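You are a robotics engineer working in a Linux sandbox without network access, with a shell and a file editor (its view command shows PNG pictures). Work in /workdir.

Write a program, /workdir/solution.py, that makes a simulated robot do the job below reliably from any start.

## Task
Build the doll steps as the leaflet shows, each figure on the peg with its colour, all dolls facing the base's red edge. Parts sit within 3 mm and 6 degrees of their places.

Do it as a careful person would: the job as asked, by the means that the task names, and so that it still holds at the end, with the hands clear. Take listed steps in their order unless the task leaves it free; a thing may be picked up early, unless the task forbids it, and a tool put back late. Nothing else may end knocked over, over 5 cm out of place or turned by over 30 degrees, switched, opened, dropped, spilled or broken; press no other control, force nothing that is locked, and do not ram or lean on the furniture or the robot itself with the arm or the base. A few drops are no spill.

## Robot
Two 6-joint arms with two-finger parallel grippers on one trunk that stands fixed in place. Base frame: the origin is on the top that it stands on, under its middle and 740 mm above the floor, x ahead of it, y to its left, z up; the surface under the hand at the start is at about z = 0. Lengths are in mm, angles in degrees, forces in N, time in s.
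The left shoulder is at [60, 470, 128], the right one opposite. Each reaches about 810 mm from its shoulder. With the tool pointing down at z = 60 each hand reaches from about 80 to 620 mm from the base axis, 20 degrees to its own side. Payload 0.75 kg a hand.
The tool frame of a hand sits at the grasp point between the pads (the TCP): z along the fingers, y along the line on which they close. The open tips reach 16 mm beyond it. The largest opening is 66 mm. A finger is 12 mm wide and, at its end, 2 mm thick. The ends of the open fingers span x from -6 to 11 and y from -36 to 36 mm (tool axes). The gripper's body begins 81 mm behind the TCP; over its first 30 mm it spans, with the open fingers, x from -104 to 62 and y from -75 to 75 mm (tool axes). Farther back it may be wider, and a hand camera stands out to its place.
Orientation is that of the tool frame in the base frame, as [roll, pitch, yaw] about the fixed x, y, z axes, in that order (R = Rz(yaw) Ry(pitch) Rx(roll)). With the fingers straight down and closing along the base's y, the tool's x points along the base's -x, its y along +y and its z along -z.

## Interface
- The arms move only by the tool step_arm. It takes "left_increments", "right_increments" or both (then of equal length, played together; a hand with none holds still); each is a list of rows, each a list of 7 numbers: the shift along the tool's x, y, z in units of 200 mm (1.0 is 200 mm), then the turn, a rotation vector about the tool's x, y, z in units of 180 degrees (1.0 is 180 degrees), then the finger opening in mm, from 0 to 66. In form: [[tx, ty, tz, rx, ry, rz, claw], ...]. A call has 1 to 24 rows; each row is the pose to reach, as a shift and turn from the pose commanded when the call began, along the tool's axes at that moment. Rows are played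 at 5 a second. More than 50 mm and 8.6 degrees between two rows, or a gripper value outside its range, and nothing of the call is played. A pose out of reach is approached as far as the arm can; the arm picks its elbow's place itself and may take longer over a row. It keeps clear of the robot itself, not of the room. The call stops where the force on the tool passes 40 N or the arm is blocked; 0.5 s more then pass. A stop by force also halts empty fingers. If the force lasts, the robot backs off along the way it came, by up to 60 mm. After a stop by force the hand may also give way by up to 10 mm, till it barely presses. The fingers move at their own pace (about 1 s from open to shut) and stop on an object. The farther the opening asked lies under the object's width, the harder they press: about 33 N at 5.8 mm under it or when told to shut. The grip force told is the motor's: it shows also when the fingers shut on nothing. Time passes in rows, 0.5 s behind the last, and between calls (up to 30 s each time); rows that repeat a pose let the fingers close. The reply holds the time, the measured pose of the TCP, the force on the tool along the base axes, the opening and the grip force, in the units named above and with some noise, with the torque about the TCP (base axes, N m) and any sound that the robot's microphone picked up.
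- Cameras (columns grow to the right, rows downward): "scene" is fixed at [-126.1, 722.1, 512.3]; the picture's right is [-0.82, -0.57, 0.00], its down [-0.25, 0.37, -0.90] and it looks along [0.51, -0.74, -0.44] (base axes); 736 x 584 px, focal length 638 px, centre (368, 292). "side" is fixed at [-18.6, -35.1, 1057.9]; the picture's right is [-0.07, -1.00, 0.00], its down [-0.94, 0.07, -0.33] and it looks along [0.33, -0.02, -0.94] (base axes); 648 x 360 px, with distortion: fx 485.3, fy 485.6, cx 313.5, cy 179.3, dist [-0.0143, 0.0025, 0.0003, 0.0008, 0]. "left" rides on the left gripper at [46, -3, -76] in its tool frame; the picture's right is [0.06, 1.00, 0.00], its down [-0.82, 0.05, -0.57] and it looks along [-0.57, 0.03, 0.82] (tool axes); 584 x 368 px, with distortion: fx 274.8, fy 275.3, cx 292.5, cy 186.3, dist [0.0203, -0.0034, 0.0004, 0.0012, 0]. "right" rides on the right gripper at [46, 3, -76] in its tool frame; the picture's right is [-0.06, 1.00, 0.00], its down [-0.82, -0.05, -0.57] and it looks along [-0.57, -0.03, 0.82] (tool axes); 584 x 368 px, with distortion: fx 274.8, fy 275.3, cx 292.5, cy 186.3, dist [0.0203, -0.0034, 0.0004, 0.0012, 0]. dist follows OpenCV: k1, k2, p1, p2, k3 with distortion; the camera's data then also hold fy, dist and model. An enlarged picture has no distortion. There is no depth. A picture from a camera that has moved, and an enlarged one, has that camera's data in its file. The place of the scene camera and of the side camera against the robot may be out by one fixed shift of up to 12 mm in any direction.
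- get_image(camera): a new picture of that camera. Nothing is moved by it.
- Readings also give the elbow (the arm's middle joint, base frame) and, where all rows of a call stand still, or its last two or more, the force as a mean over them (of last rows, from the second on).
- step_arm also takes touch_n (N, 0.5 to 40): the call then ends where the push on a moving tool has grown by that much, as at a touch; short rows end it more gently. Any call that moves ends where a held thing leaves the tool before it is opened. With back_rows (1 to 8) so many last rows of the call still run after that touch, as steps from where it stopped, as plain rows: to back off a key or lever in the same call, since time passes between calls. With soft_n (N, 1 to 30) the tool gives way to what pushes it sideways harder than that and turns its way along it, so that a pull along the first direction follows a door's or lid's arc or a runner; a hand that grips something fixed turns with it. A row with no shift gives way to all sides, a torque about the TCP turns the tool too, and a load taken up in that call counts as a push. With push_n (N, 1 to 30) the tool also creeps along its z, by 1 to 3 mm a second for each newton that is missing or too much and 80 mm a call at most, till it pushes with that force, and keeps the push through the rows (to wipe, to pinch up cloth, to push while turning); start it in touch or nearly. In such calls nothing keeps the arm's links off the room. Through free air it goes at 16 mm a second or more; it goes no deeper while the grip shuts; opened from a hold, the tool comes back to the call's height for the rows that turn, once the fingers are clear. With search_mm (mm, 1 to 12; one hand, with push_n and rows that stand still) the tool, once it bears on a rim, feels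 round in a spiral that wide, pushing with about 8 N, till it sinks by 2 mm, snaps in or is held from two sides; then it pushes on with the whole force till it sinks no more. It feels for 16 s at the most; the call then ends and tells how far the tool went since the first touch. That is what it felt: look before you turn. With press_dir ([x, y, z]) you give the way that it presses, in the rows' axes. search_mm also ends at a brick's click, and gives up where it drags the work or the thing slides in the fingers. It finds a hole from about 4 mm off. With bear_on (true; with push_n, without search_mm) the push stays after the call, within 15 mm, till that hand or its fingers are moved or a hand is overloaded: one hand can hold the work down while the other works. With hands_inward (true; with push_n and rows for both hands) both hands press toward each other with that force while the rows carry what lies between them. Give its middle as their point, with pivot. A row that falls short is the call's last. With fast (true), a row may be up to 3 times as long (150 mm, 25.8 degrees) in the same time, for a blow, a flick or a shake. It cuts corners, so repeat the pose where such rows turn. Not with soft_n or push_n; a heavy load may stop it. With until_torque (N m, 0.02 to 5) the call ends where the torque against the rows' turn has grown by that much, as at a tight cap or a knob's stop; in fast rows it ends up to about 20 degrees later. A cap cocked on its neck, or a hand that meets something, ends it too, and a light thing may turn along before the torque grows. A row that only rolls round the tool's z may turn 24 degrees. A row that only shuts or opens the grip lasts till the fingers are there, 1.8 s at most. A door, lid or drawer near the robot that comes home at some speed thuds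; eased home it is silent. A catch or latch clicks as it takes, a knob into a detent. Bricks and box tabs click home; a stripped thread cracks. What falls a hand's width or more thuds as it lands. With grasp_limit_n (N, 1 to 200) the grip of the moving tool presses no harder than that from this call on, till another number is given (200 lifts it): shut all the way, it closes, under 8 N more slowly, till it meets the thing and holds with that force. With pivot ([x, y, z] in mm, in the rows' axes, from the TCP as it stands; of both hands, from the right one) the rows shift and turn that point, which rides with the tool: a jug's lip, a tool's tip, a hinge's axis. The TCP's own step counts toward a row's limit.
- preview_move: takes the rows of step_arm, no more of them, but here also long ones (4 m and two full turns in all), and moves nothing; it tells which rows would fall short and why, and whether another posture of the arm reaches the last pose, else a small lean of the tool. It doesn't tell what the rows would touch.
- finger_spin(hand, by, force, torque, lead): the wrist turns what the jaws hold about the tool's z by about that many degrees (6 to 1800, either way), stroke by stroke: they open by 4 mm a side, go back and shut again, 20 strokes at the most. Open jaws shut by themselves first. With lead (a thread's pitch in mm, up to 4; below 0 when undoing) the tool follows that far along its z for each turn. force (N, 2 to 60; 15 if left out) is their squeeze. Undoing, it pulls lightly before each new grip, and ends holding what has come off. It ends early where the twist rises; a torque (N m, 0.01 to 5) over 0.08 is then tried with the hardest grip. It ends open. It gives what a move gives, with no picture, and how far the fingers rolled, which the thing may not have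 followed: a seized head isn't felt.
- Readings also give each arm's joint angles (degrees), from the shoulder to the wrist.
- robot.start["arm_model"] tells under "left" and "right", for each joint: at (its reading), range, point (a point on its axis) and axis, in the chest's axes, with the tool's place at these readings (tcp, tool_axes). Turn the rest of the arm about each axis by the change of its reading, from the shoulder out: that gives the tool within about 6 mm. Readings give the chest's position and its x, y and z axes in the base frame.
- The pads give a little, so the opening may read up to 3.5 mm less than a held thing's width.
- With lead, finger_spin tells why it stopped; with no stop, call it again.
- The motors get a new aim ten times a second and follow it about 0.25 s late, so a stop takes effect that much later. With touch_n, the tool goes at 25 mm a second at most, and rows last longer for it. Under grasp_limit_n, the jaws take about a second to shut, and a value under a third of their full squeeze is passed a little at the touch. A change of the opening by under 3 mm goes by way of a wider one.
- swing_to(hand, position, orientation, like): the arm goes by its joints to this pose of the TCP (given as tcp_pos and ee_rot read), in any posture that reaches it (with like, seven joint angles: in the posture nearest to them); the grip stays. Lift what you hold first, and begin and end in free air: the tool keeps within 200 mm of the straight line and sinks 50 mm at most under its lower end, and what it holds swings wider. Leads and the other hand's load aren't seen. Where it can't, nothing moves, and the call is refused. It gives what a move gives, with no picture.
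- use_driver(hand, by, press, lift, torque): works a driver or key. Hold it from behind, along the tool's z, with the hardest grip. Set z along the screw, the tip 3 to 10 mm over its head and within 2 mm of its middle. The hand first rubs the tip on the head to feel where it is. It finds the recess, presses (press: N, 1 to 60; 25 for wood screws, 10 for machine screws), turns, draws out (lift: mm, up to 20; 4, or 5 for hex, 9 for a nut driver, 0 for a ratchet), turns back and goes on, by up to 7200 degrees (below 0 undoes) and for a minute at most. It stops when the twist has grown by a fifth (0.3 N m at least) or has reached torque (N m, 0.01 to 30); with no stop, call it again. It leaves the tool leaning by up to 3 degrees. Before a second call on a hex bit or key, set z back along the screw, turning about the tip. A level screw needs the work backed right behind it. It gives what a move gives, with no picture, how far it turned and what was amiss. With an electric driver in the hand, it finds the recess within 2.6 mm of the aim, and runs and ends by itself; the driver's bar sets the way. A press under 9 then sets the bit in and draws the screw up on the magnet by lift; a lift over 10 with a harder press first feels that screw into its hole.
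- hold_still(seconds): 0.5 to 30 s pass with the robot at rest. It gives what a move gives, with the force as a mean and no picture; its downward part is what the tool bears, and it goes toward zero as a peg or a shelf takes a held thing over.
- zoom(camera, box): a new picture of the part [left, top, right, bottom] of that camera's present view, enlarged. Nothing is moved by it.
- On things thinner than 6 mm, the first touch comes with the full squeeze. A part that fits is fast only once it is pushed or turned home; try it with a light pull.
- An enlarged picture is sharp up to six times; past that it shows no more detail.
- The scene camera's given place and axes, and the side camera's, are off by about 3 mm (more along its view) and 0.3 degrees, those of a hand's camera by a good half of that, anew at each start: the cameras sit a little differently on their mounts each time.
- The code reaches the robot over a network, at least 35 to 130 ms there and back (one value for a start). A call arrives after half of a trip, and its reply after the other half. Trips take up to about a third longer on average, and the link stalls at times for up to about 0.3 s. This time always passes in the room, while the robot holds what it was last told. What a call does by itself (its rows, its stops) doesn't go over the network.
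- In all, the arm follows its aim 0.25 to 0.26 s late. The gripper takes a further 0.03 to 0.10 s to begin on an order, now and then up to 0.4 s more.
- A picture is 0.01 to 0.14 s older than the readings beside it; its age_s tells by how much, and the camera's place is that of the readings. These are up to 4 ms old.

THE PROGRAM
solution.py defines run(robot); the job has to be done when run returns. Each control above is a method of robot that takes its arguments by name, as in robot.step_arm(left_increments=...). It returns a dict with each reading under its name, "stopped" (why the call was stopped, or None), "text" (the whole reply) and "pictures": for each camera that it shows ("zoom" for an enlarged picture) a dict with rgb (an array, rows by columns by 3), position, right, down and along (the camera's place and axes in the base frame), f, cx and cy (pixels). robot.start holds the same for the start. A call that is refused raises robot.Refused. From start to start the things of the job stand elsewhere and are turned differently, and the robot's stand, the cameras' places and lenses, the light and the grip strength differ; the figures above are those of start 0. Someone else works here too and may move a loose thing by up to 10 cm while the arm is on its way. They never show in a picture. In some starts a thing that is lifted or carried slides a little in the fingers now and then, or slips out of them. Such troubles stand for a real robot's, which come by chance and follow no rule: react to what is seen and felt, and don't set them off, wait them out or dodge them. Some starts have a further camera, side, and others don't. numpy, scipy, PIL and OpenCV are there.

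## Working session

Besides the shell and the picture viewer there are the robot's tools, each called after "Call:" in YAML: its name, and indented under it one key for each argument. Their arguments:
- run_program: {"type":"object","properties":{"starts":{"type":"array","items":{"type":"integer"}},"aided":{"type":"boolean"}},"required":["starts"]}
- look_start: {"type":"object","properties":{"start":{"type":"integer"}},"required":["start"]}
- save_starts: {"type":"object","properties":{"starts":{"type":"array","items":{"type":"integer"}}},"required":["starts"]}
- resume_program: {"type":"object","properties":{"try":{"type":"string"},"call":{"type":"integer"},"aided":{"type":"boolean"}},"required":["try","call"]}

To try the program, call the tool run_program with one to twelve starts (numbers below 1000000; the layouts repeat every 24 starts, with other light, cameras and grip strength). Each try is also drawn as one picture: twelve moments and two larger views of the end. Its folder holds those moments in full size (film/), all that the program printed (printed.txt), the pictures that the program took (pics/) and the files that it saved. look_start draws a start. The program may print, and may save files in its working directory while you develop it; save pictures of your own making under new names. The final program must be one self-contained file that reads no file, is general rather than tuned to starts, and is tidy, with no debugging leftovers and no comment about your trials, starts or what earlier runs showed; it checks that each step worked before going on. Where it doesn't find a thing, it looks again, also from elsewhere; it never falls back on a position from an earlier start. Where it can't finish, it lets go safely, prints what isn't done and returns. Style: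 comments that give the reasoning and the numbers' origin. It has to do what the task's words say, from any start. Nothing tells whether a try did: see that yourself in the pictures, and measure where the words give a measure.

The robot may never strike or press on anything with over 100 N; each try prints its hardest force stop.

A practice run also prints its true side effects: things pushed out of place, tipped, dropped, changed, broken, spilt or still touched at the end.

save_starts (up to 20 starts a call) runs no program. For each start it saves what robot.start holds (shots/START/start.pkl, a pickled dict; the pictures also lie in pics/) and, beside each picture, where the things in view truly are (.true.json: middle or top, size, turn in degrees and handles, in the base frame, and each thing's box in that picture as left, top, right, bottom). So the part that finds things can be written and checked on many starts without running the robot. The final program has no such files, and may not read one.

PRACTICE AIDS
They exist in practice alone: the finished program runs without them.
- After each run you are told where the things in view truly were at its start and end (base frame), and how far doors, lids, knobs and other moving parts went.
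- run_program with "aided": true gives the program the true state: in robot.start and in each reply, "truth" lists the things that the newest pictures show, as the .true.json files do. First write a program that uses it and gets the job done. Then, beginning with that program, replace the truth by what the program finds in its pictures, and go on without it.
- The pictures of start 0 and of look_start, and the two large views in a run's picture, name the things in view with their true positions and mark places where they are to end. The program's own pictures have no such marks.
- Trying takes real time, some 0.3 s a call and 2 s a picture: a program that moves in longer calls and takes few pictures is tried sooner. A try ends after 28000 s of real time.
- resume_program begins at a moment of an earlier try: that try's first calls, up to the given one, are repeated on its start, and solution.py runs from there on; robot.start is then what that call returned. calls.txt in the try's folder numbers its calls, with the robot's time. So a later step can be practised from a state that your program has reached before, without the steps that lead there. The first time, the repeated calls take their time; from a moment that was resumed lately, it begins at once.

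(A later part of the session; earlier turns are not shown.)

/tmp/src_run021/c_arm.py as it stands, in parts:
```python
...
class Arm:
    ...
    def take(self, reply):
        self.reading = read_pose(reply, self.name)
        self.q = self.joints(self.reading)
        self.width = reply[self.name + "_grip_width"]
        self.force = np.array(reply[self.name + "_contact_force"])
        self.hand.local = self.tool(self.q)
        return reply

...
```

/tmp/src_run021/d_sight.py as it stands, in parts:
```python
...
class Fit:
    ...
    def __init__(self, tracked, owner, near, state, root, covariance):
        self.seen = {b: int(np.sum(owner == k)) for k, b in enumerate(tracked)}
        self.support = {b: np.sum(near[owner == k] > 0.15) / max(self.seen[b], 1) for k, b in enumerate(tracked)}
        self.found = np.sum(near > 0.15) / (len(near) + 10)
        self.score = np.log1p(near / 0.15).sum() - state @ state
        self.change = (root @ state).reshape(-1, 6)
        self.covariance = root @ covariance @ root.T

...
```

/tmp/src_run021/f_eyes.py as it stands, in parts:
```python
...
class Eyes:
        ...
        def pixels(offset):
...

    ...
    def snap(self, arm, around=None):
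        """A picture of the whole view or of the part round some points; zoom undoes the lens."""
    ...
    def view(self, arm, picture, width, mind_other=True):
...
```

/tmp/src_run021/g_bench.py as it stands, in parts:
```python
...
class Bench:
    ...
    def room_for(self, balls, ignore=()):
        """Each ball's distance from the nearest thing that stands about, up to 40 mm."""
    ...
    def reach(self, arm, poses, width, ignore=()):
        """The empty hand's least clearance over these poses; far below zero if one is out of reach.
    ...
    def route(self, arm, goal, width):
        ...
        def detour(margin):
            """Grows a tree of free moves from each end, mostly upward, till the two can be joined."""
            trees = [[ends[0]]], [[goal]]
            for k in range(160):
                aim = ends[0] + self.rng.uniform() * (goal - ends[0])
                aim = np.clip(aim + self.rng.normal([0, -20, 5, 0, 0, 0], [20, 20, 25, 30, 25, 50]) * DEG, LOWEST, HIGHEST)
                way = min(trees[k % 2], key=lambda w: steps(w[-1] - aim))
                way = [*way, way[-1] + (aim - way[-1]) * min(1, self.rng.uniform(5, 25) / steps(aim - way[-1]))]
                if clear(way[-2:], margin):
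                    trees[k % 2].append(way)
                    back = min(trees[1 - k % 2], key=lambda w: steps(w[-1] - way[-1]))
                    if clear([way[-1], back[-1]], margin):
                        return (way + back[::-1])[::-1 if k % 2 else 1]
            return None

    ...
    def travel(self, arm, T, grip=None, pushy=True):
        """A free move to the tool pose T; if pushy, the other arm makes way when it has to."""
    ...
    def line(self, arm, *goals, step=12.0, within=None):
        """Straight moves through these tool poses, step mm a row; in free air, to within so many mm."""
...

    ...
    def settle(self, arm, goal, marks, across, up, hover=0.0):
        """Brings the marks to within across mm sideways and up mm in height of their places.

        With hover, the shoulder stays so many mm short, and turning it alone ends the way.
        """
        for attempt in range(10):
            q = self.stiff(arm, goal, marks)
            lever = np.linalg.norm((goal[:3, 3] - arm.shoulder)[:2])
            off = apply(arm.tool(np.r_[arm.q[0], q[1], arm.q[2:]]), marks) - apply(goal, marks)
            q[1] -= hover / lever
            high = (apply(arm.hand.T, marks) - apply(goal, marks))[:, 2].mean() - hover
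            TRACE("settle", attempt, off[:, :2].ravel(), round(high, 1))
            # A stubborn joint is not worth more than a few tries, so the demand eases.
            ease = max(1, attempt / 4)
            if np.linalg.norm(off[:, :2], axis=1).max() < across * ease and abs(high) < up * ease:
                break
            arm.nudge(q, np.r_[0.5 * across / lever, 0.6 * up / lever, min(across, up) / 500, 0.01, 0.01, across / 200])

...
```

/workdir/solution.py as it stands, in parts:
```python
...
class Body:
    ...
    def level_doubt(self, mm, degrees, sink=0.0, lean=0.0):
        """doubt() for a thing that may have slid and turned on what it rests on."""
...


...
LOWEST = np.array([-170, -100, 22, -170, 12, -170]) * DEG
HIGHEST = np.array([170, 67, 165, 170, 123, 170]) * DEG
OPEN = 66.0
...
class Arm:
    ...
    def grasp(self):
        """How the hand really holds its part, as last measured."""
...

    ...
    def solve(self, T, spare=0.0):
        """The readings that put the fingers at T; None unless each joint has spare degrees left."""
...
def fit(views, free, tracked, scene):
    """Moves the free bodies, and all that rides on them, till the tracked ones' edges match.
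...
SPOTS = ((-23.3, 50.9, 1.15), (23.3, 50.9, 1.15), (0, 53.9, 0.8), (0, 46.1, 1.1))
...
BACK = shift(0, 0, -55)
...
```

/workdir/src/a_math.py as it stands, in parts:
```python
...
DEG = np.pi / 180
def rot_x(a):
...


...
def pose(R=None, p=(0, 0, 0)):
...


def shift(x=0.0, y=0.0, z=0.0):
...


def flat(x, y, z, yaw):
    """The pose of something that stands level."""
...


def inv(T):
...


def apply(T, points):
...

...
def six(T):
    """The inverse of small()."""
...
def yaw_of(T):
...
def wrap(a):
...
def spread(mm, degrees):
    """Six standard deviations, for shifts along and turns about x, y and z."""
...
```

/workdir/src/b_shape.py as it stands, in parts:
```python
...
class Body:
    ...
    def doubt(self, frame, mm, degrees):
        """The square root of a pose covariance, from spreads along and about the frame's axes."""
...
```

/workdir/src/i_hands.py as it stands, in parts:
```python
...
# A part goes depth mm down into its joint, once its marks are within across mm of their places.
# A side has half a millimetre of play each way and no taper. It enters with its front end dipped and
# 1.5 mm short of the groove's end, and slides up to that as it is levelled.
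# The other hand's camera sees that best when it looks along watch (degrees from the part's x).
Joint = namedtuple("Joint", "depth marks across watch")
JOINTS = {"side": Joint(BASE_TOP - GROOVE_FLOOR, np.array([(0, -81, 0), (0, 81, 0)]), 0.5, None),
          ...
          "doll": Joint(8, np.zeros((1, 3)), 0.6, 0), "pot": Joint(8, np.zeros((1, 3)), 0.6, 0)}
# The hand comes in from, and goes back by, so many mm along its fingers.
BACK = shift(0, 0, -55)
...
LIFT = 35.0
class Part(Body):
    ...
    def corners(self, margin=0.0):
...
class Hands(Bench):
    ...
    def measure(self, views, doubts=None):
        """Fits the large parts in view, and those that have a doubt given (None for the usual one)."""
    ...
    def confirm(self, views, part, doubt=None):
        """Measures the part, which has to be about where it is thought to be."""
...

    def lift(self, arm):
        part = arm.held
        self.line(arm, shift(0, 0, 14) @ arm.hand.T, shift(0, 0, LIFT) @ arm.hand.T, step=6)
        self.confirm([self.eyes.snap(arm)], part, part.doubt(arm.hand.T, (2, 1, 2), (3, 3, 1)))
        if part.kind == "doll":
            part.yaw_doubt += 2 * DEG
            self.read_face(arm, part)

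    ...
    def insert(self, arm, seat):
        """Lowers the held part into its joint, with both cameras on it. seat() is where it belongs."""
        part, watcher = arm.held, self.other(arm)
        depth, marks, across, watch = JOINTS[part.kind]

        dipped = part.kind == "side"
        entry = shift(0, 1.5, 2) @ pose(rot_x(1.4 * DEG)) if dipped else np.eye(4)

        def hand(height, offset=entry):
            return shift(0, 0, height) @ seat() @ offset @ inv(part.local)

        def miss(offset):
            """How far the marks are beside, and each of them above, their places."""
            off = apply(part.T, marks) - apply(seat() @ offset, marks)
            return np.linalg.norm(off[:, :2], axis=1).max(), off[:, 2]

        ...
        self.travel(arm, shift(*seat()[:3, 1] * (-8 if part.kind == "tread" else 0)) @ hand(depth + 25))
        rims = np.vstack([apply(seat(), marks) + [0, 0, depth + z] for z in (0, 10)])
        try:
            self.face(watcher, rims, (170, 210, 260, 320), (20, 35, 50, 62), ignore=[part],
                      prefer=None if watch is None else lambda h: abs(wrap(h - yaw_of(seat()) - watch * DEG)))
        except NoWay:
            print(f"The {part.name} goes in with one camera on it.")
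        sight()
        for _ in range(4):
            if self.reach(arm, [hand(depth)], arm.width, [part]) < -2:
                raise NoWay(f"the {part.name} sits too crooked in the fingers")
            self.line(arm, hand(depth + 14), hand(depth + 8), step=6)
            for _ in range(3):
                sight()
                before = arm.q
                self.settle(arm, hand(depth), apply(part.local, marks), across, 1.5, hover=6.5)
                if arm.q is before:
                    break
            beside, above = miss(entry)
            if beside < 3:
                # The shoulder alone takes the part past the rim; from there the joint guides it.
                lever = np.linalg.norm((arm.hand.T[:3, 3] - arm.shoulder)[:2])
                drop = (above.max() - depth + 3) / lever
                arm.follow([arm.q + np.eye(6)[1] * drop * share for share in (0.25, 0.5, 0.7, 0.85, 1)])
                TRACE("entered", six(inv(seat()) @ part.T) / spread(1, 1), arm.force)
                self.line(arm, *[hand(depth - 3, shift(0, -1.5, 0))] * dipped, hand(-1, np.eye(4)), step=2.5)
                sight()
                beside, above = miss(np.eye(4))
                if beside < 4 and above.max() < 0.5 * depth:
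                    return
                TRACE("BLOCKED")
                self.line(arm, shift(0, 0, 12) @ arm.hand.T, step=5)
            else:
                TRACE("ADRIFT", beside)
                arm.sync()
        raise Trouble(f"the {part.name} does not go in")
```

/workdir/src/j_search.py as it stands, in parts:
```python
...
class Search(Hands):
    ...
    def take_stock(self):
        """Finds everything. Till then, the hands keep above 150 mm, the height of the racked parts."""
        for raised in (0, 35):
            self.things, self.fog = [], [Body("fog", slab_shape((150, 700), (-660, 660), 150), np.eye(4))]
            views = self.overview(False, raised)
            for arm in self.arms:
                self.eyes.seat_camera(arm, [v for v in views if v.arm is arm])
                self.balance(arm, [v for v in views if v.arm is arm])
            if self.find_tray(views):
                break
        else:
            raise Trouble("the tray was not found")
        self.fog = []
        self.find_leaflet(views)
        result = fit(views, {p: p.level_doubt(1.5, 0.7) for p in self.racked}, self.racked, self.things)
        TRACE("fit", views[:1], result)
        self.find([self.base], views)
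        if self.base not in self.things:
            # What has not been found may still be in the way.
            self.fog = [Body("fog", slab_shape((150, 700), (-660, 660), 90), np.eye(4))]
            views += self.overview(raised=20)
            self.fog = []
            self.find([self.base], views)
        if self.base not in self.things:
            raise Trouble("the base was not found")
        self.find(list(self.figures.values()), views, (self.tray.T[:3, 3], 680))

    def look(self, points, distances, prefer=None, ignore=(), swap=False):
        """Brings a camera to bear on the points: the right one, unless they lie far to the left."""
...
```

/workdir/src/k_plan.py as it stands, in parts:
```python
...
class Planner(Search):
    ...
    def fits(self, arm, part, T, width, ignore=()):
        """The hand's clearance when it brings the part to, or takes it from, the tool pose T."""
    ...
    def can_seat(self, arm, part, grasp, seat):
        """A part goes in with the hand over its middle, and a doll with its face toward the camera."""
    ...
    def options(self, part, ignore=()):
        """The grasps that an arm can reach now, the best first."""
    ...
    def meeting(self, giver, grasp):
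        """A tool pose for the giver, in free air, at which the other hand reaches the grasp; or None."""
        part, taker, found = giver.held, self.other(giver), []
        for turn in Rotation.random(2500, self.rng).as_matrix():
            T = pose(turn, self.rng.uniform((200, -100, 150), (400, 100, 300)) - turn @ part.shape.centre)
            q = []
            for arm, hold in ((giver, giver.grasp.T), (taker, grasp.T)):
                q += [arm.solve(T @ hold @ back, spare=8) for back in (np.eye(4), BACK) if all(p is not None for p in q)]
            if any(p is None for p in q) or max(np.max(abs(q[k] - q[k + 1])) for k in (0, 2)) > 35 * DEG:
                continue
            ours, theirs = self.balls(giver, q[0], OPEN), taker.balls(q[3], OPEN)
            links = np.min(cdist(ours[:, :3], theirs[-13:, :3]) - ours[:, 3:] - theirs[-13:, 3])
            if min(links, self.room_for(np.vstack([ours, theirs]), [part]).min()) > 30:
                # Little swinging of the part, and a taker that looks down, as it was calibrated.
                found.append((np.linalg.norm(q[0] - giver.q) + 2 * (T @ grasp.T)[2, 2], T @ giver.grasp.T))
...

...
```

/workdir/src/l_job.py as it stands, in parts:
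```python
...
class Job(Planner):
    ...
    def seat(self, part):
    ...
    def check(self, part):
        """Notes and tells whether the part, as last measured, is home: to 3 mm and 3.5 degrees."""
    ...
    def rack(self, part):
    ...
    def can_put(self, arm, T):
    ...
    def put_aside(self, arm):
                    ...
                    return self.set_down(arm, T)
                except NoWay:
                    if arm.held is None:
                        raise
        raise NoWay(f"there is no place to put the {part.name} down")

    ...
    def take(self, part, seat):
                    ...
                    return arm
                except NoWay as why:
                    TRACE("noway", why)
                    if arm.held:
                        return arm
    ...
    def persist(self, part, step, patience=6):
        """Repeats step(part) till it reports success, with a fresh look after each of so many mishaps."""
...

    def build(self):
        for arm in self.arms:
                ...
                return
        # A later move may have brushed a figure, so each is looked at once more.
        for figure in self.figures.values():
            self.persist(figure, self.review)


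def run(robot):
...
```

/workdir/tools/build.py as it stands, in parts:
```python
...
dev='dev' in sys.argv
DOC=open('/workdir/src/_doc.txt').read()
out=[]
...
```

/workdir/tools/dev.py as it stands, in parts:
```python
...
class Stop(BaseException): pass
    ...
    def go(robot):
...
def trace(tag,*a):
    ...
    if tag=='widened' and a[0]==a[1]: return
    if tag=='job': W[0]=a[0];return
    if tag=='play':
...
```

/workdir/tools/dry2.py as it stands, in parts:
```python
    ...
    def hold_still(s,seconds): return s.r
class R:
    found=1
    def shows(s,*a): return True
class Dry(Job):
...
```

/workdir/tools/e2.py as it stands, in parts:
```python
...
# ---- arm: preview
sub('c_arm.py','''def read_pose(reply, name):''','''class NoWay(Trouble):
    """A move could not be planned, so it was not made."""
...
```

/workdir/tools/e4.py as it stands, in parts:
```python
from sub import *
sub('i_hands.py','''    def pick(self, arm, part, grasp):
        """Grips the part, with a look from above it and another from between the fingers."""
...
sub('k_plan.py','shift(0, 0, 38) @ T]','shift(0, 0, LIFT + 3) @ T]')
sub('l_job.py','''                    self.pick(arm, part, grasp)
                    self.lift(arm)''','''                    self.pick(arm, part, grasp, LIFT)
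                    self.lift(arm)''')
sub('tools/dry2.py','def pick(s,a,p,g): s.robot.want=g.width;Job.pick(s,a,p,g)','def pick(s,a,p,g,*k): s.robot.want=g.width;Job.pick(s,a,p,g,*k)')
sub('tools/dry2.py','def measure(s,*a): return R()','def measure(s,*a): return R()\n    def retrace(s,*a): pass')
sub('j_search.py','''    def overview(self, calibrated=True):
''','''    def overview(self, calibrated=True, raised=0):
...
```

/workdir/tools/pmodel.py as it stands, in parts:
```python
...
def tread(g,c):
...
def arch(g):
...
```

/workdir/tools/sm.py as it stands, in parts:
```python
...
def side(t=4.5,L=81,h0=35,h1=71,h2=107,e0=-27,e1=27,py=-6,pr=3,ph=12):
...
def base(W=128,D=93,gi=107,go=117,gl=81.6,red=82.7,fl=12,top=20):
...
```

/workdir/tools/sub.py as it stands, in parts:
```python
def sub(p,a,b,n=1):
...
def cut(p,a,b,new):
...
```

```bash
cd /workdir/tools; python3 - <<'E'
from sub import *
sub('i_hands.py','''# A side has half a millimetre of play each way and no taper. It enters with its front end dipped and
# 1.5 mm short of the groove's end, and slides up to that as it is levelled.
# The other hand's camera sees that best when it looks along watch (degrees from the part's x).
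''','''# The other hand's camera sees that best when it looks along watch (degrees from the part's x).
''')
sub('i_hands.py','''# The hand comes in from''','''# A side has half a millimetre of play each way and no taper. It enters with its front end dipped, 2 mm short
# of the groove's end, and is slid up to that before it is levelled; its rear end is 6 mm higher till then.
DIPPED = shift(0, 2, 3) @ pose(rot_x(2.1 * DEG))
# The hand comes in from''')
cut('i_hands.py','    def lift(self, arm):','        self.confirm([self.eyes.snap(arm)], part, part.doubt','''    def way_out(self, figure):
        """A step aside, mostly none, from which a figure rises without catching under a tread."""
        column = np.vstack([apply(shift(0, 0, z) @ figure.T, figure.shape.points[::5]) for z in (10, 16, 22, 28, LIFT)])
        steps = [shift(r * np.cos(a), r * np.sin(a)) for r in (6, 10, 14) for a in np.arange(8) * np.pi / 4]

        def room(step):
            return self.room_for(np.c_[apply(step, column), np.zeros(len(column))], [figure]).min()

        return next((s for s in steps if room(s) > 1.5), shift()) if room(shift()) < -1 else shift()

    def lift(self, arm):
        part = arm.held
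        T = (self.way_out(part) if part.figure else shift()) @ arm.hand.T
        self.line(arm, shift(0, 0, 4) @ T, shift(0, 0, 14) @ T, shift(0, 0, LIFT) @ T, step=6)
''')
cut('i_hands.py','''
        dipped = part.kind == "side"
''','        def miss(offset):','''        entry = DIPPED if part.kind == "side" else np.eye(4)

        def hand(height, offset=None):
            return shift(0, 0, height) @ seat() @ (entry if offset is None else offset) @ inv(part.local)

''')
sub('i_hands.py','''        for _ in range(4):
            if self.reach(arm, [hand(depth)]''','''        for _ in range(5):
            if self.reach(arm, [hand(depth)]''')
sub('i_hands.py','''                self.line(arm, *[hand(depth - 3, shift(0, -1.5, 0))] * dipped, hand(-1, np.eye(4)), step=2.5)
''','''                slide = [hand(depth - 3, shift(0, -4, 0) @ entry)] if part.kind == "side" else []
                self.line(arm, *slide, hand(-1, np.eye(4)), step=2.5)
''')
sub('i_hands.py','''                TRACE("BLOCKED")
''','''                TRACE("BLOCKED")
                # What made it miss may do so again, so the next try aims a little to the other side.
                x, y, *_, yaw = -0.3 * np.clip(six(inv(seat()) @ part.T), -spread(1.2, 0.7), spread(1.2, 0.7))
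                entry = flat(x, y, 0, yaw) @ entry
''')
sub('l_job.py','''    def build(self):''','''    def review_steps(self):
        """Measures the treads and the arch once more, from afar and with room for them to have moved."""
        parts, front = [p for p in (*self.treads, self.arch) if p.seated], yaw_of(self.base.T) + np.pi / 2
        points = np.vstack([p.corners(-3) for p in parts])
        arm, _ = self.look(points, (300, 360), lambda heading: abs(wrap(heading - front)), self.places)
        result = self.measure([self.eyes.snap(arm)], {p: p.doubt(p.T, 2, 1.5) for p in parts})
        for part in parts:
            part.seated = self.check(part) and (result.seen[part] < 20 or result.support[part] > 0.3)
        # A tread can't be taken off again under all that it carries, but the arch can.
        self.arch.astray = True
        if not self.arch.seated:
            self.persist(self.arch, self.assemble)

    def build(self):''')
sub('l_job.py','''            self.persist(figure, self.review)
''','''            self.persist(figure, self.review)
        self.review_steps()
''')
sub('l_job.py','''        self.arch.astray = True
        if not self.arch.seated:
''','''        if not self.arch.seated:
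            self.arch.astray = True
''')
sub('l_job.py','# A later move may have brushed a figure, so each is looked at once more.','# A later move may have brushed something, or a figure may have fallen on it.')
E
python3 build.py; awk 'length>120{print FILENAME":"FNR": "$0}' ../src/*.py | grep -v TRACE
```

```text
2537 lines; long: 7
../src/f_eyes.py:44:         (left, top), (right, bottom) = np.rint([pixels(np.zeros(3)).min(0) - 25, pixels(np.zeros(3)).max(0) + 25]).astype(int)
../src/f_find.py:200:     spots = sum(np.clip(3 * (size - np.hypot(ring * wrap(azimuth - a * DEG), z - h)) + 0.5, 0, 1) for a, h, size in SPOTS)
../src/g_bench.py:105:                 aim = np.clip(aim + self.rng.normal([0, -20, 5, 0, 0, 0], [20, 20, 25, 30, 25, 50]) * DEG, LOWEST, HIGHEST)
../src/g_bench.py:248:                 options.append((cost + (prefer(heading * DEG) if prefer else 0), T, heading, tilt, distance, seen.mean()))
../src/k_plan.py:229:                 q += [arm.solve(T @ hold @ back, spare=8) for back in (np.eye(4), BACK) if all(p is not None for p in q)]
../src/k_plan.py:272:         for arm, x, y, heading, tilt in product(self.arms[::-1], (-122.5, 122.5), (0, -30, 30, -60, 60), (-90, 90), (25, 10)):
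../src/l_job.py:222:             if not (self.can_seat(arm, part, arm.grasp, self.seat(part)) or part.upright and self.can_put(arm, self.rack(part))):
```

```bash
cd /workdir/tools; python3 - <<'E'
from sub import *
sub('f_eyes.py','''        (left, top), (right, bottom) = np.rint([pixels(np.zeros(3)).min(0) - 25, pixels(np.zeros(3)).max(0) + 25]).astype(int)
''','''        given = np.rint(pixels(np.zeros(3))).astype(int)
        (left, top), (right, bottom) = given.min(0) - 25, given.max(0) + 25
''')
sub('f_find.py','''    spots = sum(np.clip(3 * (size - np.hypot(ring * wrap(azimuth - a * DEG), z - h)) + 0.5, 0, 1) for a, h, size in SPOTS)
''','''    spots = sum(np.clip(3 * (size - np.hypot(ring * wrap(azimuth - a * DEG), z - h)) + 0.5, 0, 1)
                for a, h, size in SPOTS)
''')
sub('g_bench.py','''                aim = ends[0] + self.rng.uniform() * (goal - ends[0])
                aim = np.clip(aim + self.rng.normal([0, -20, 5, 0, 0, 0], [20, 20, 25, 30, 25, 50]) * DEG, LOWEST, HIGHEST)
''','''                aim = ends[0] + self.rng.uniform() * (goal - ends[0])
                aim += self.rng.normal([0, -20, 5, 0, 0, 0], [20, 20, 25, 30, 25, 50]) * DEG
                aim = np.clip(aim, LOWEST, HIGHEST)
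''')
sub('g_bench.py','''                options.append((cost + (prefer(heading * DEG) if prefer else 0), T, heading, tilt, distance, seen.mean()))
        for _, T, heading, *why in sorted(options, key=lambda o: o[0])[:5]:
            TRACE("face", arm.name, heading, why)
            try:
                self.travel(arm, T, OPEN, False)
                return heading * DEG
            except NoWay:
                pass
''','''                options.append((cost + (prefer(heading * DEG) if prefer else 0), T, heading))
        for _, T, heading in sorted(options, key=lambda o: o[0])[:5]:
            TRACE("face", arm.name, heading, [round(np.arccos(-T[2, 2]) / DEG), round(np.linalg.norm((T @ view.mount)[:3, 3] - middle))])
            with suppress(NoWay):
                self.travel(arm, T, OPEN, False)
                return heading * DEG
''')
sub('k_plan.py','''            q = []
            for arm, hold in ((giver, giver.grasp.T), (taker, grasp.T)):
                q += [arm.solve(T @ hold @ back, spare=8) for back in (np.eye(4), BACK) if all(p is not None for p in q)]
''','''            q = [arm.solve(T @ hold @ back, spare=8)
                 for arm, hold in ((giver, giver.grasp.T), (taker, grasp.T)) for back in (np.eye(4), BACK)]
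''')
sub('k_plan.py','''        for arm, x, y, heading, tilt in product(self.arms[::-1], (-122.5, 122.5), (0, -30, 30, -60, 60), (-90, 90), (25, 10)):
''','''        for arm, x, y, heading, tilt in product(self.arms[::-1], (-122.5, 122.5), (0, -30, 30, -60, 60),
                                                (-90, 90), (25, 10)):
''')
sub('l_job.py','''            if not (self.can_seat(arm, part, arm.grasp, self.seat(part)) or part.upright and self.can_put(arm, self.rack(part))):
''','''            rackable = part.upright and self.can_put(arm, self.rack(part))
            if not (rackable or self.can_seat(arm, part, arm.grasp, self.seat(part))):
''')
sub('l_job.py','''                except NoWay as why:
                    TRACE("noway", why)
''','''                except NoWay:
                    TRACE("noway", __import__("sys").exc_info()[1])
''')
sub('j_search.py','''        result = fit(views, {p: p.level_doubt(1.5, 0.7) for p in self.racked}, self.racked, self.things)
        TRACE("fit", views[:1], result)
''','''        fit(views, {p: p.level_doubt(1.5, 0.7) for p in self.racked}, self.racked, self.things)
''')
sub('g_bench.py','for attempt in range(10):','for attempt in range(10):')
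open('/workdir/src/_doc.txt','w').write('''"""Builds the doll steps with two soft arms and their hand cameras.

The order is the leaflet's: the base, the two sides, the green, yellow and red treads, the arch, and then the
figures from the top step down, each on the peg of its colour and with its face toward the base's red edge.

The joints read several degrees off, and the parts fit to half a millimetre. So the program keeps a model of
the kit and the room, fits that model's edges to each picture, and learns the arms' errors from the same fits.
A part is looked at before it is gripped, after it is lifted, from both hands while it goes into its joint, and
once more when it has been let go. Whatever is not where it should be is sought anew, and the step is repeated.

Sizes come from enlarged pictures of the kit, the hand and the room, and from robot.start["arm_model"].
Clearances and tolerances follow from the parts' play and from what a fit resolves, about 0.3 mm.
"""
''')
E
python3 build.py; python3 - <<'E'
import ast,collections
src=open('/workdir/solution.py').read();t=ast.parse(src)
# unused locals and names
for f in ast.walk(t):
    if isinstance(f,(ast.FunctionDef,)):
        st=set();ld=set()
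        for n in ast.walk(f):
            if isinstance(n,ast.Name): (st if isinstance(n.ctx,ast.Store) else ld).add(n.id)
            if isinstance(n,ast.arg): st.add(n.arg)
            if isinstance(n,ast.ExceptHandler) and n.name: st.add(n.name)
        u=st-ld-{'_','self'}
        if u: print(f.name,u)
import re
names=[n.name for n in ast.walk(t) if isinstance(n,(ast.FunctionDef,ast.ClassDef))]+[x.id for n in t.body if isinstance(n,ast.Assign) for x in ast.walk(n) if isinstance(x,ast.Name) and isinstance(x.ctx,ast.Store)]+[a.asname or a.name for n in t.body if isinstance(n,(ast.Import,ast.ImportFrom)) for a in n.names]
print([n for n in set(names) if len(re.findall(r'\b'+n+r'\b',src))<2])
at=collections.Counter(n.attr for n in ast.walk(t) if isinstance(n,ast.Attribute) and isinstance(n.ctx,ast.Load))
print({n.attr for n in ast.walk(t) if isinstance(n,ast.Attribute) and isinstance(n.ctx,ast.Store) and not at[n.attr]})
E
```

```text
2551 lines; long: 0
[]
{'force', 'change'}
```

```bash
cd /workdir/tools; python3 - <<'E'
from sub import *
sub('c_arm.py','''        self.force = np.array(reply[self.name + "_contact_force"])
''','''        TRACE("force", setattr(self, "force", np.array(reply[self.name + "_contact_force"])))
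''')
sub('d_sight.py','''        self.change = (root @ state).reshape(-1, 6)
''','')
sub('tools/dev.py',"    if tag=='job':","    if tag=='force': return\n    if tag=='job':")
sub('tools/dry2.py',"class R:\n    found=1\n","class R:\n    found=1;seen=support=__import__('collections').defaultdict(lambda:99)\n")
E
grep -n "\.change" *.py | head -3; (python3 dry2.py 0 > /tmp/a.txt 2>&1 & python3 dry2.py 9 > /tmp/b.txt 2>&1; wait); cat /tmp/a.txt /tmp/b.txt | cut -c1-900; python3 build.py dev
```

```text
0 64s rows 2890 missing [] red5.2>(385,-520) yel0.0>(355,-325) ora2.0>(250,-205) Br16/16 fir0.0 ~22 sec0.0 greL0.5 ~22 ~22 yelL0.0 redL0.0 arcL0.0 bla0.0 pot2.4>(259,-114 lying) pot-0.5>(445,-325) pot0.0 red0.0 ~22 ora0.0 ~11 ~22 gre0.0 ~22>(385,-520) ~22 gre0.0 ~11 pur0.0 ~22 ~22 whi0.0 pin0.0 blu0.0 ~22 yel0.0 ~11 ~22
9 60s rows 2654 missing [] pin0.2>(385,-520) bla0.0>(355,-325) ora1.2>(280,-220) Br25/25 fir0.0 ~22 sec0.0 greL0.5 ~11 ~22 yelL0.0 redL0.0 arcL0.0 bla0.0 pot0.0 red0.0 ~22 ora0.0 gre0.0 pur0.2 whi0.0 pin0.0 blu0.0 ~22 yel1.9 ~22>(353,-268 lying) ~22 yel-0.5>(235,-190) yel0.0 ~22
2575 lines; long: 2
```

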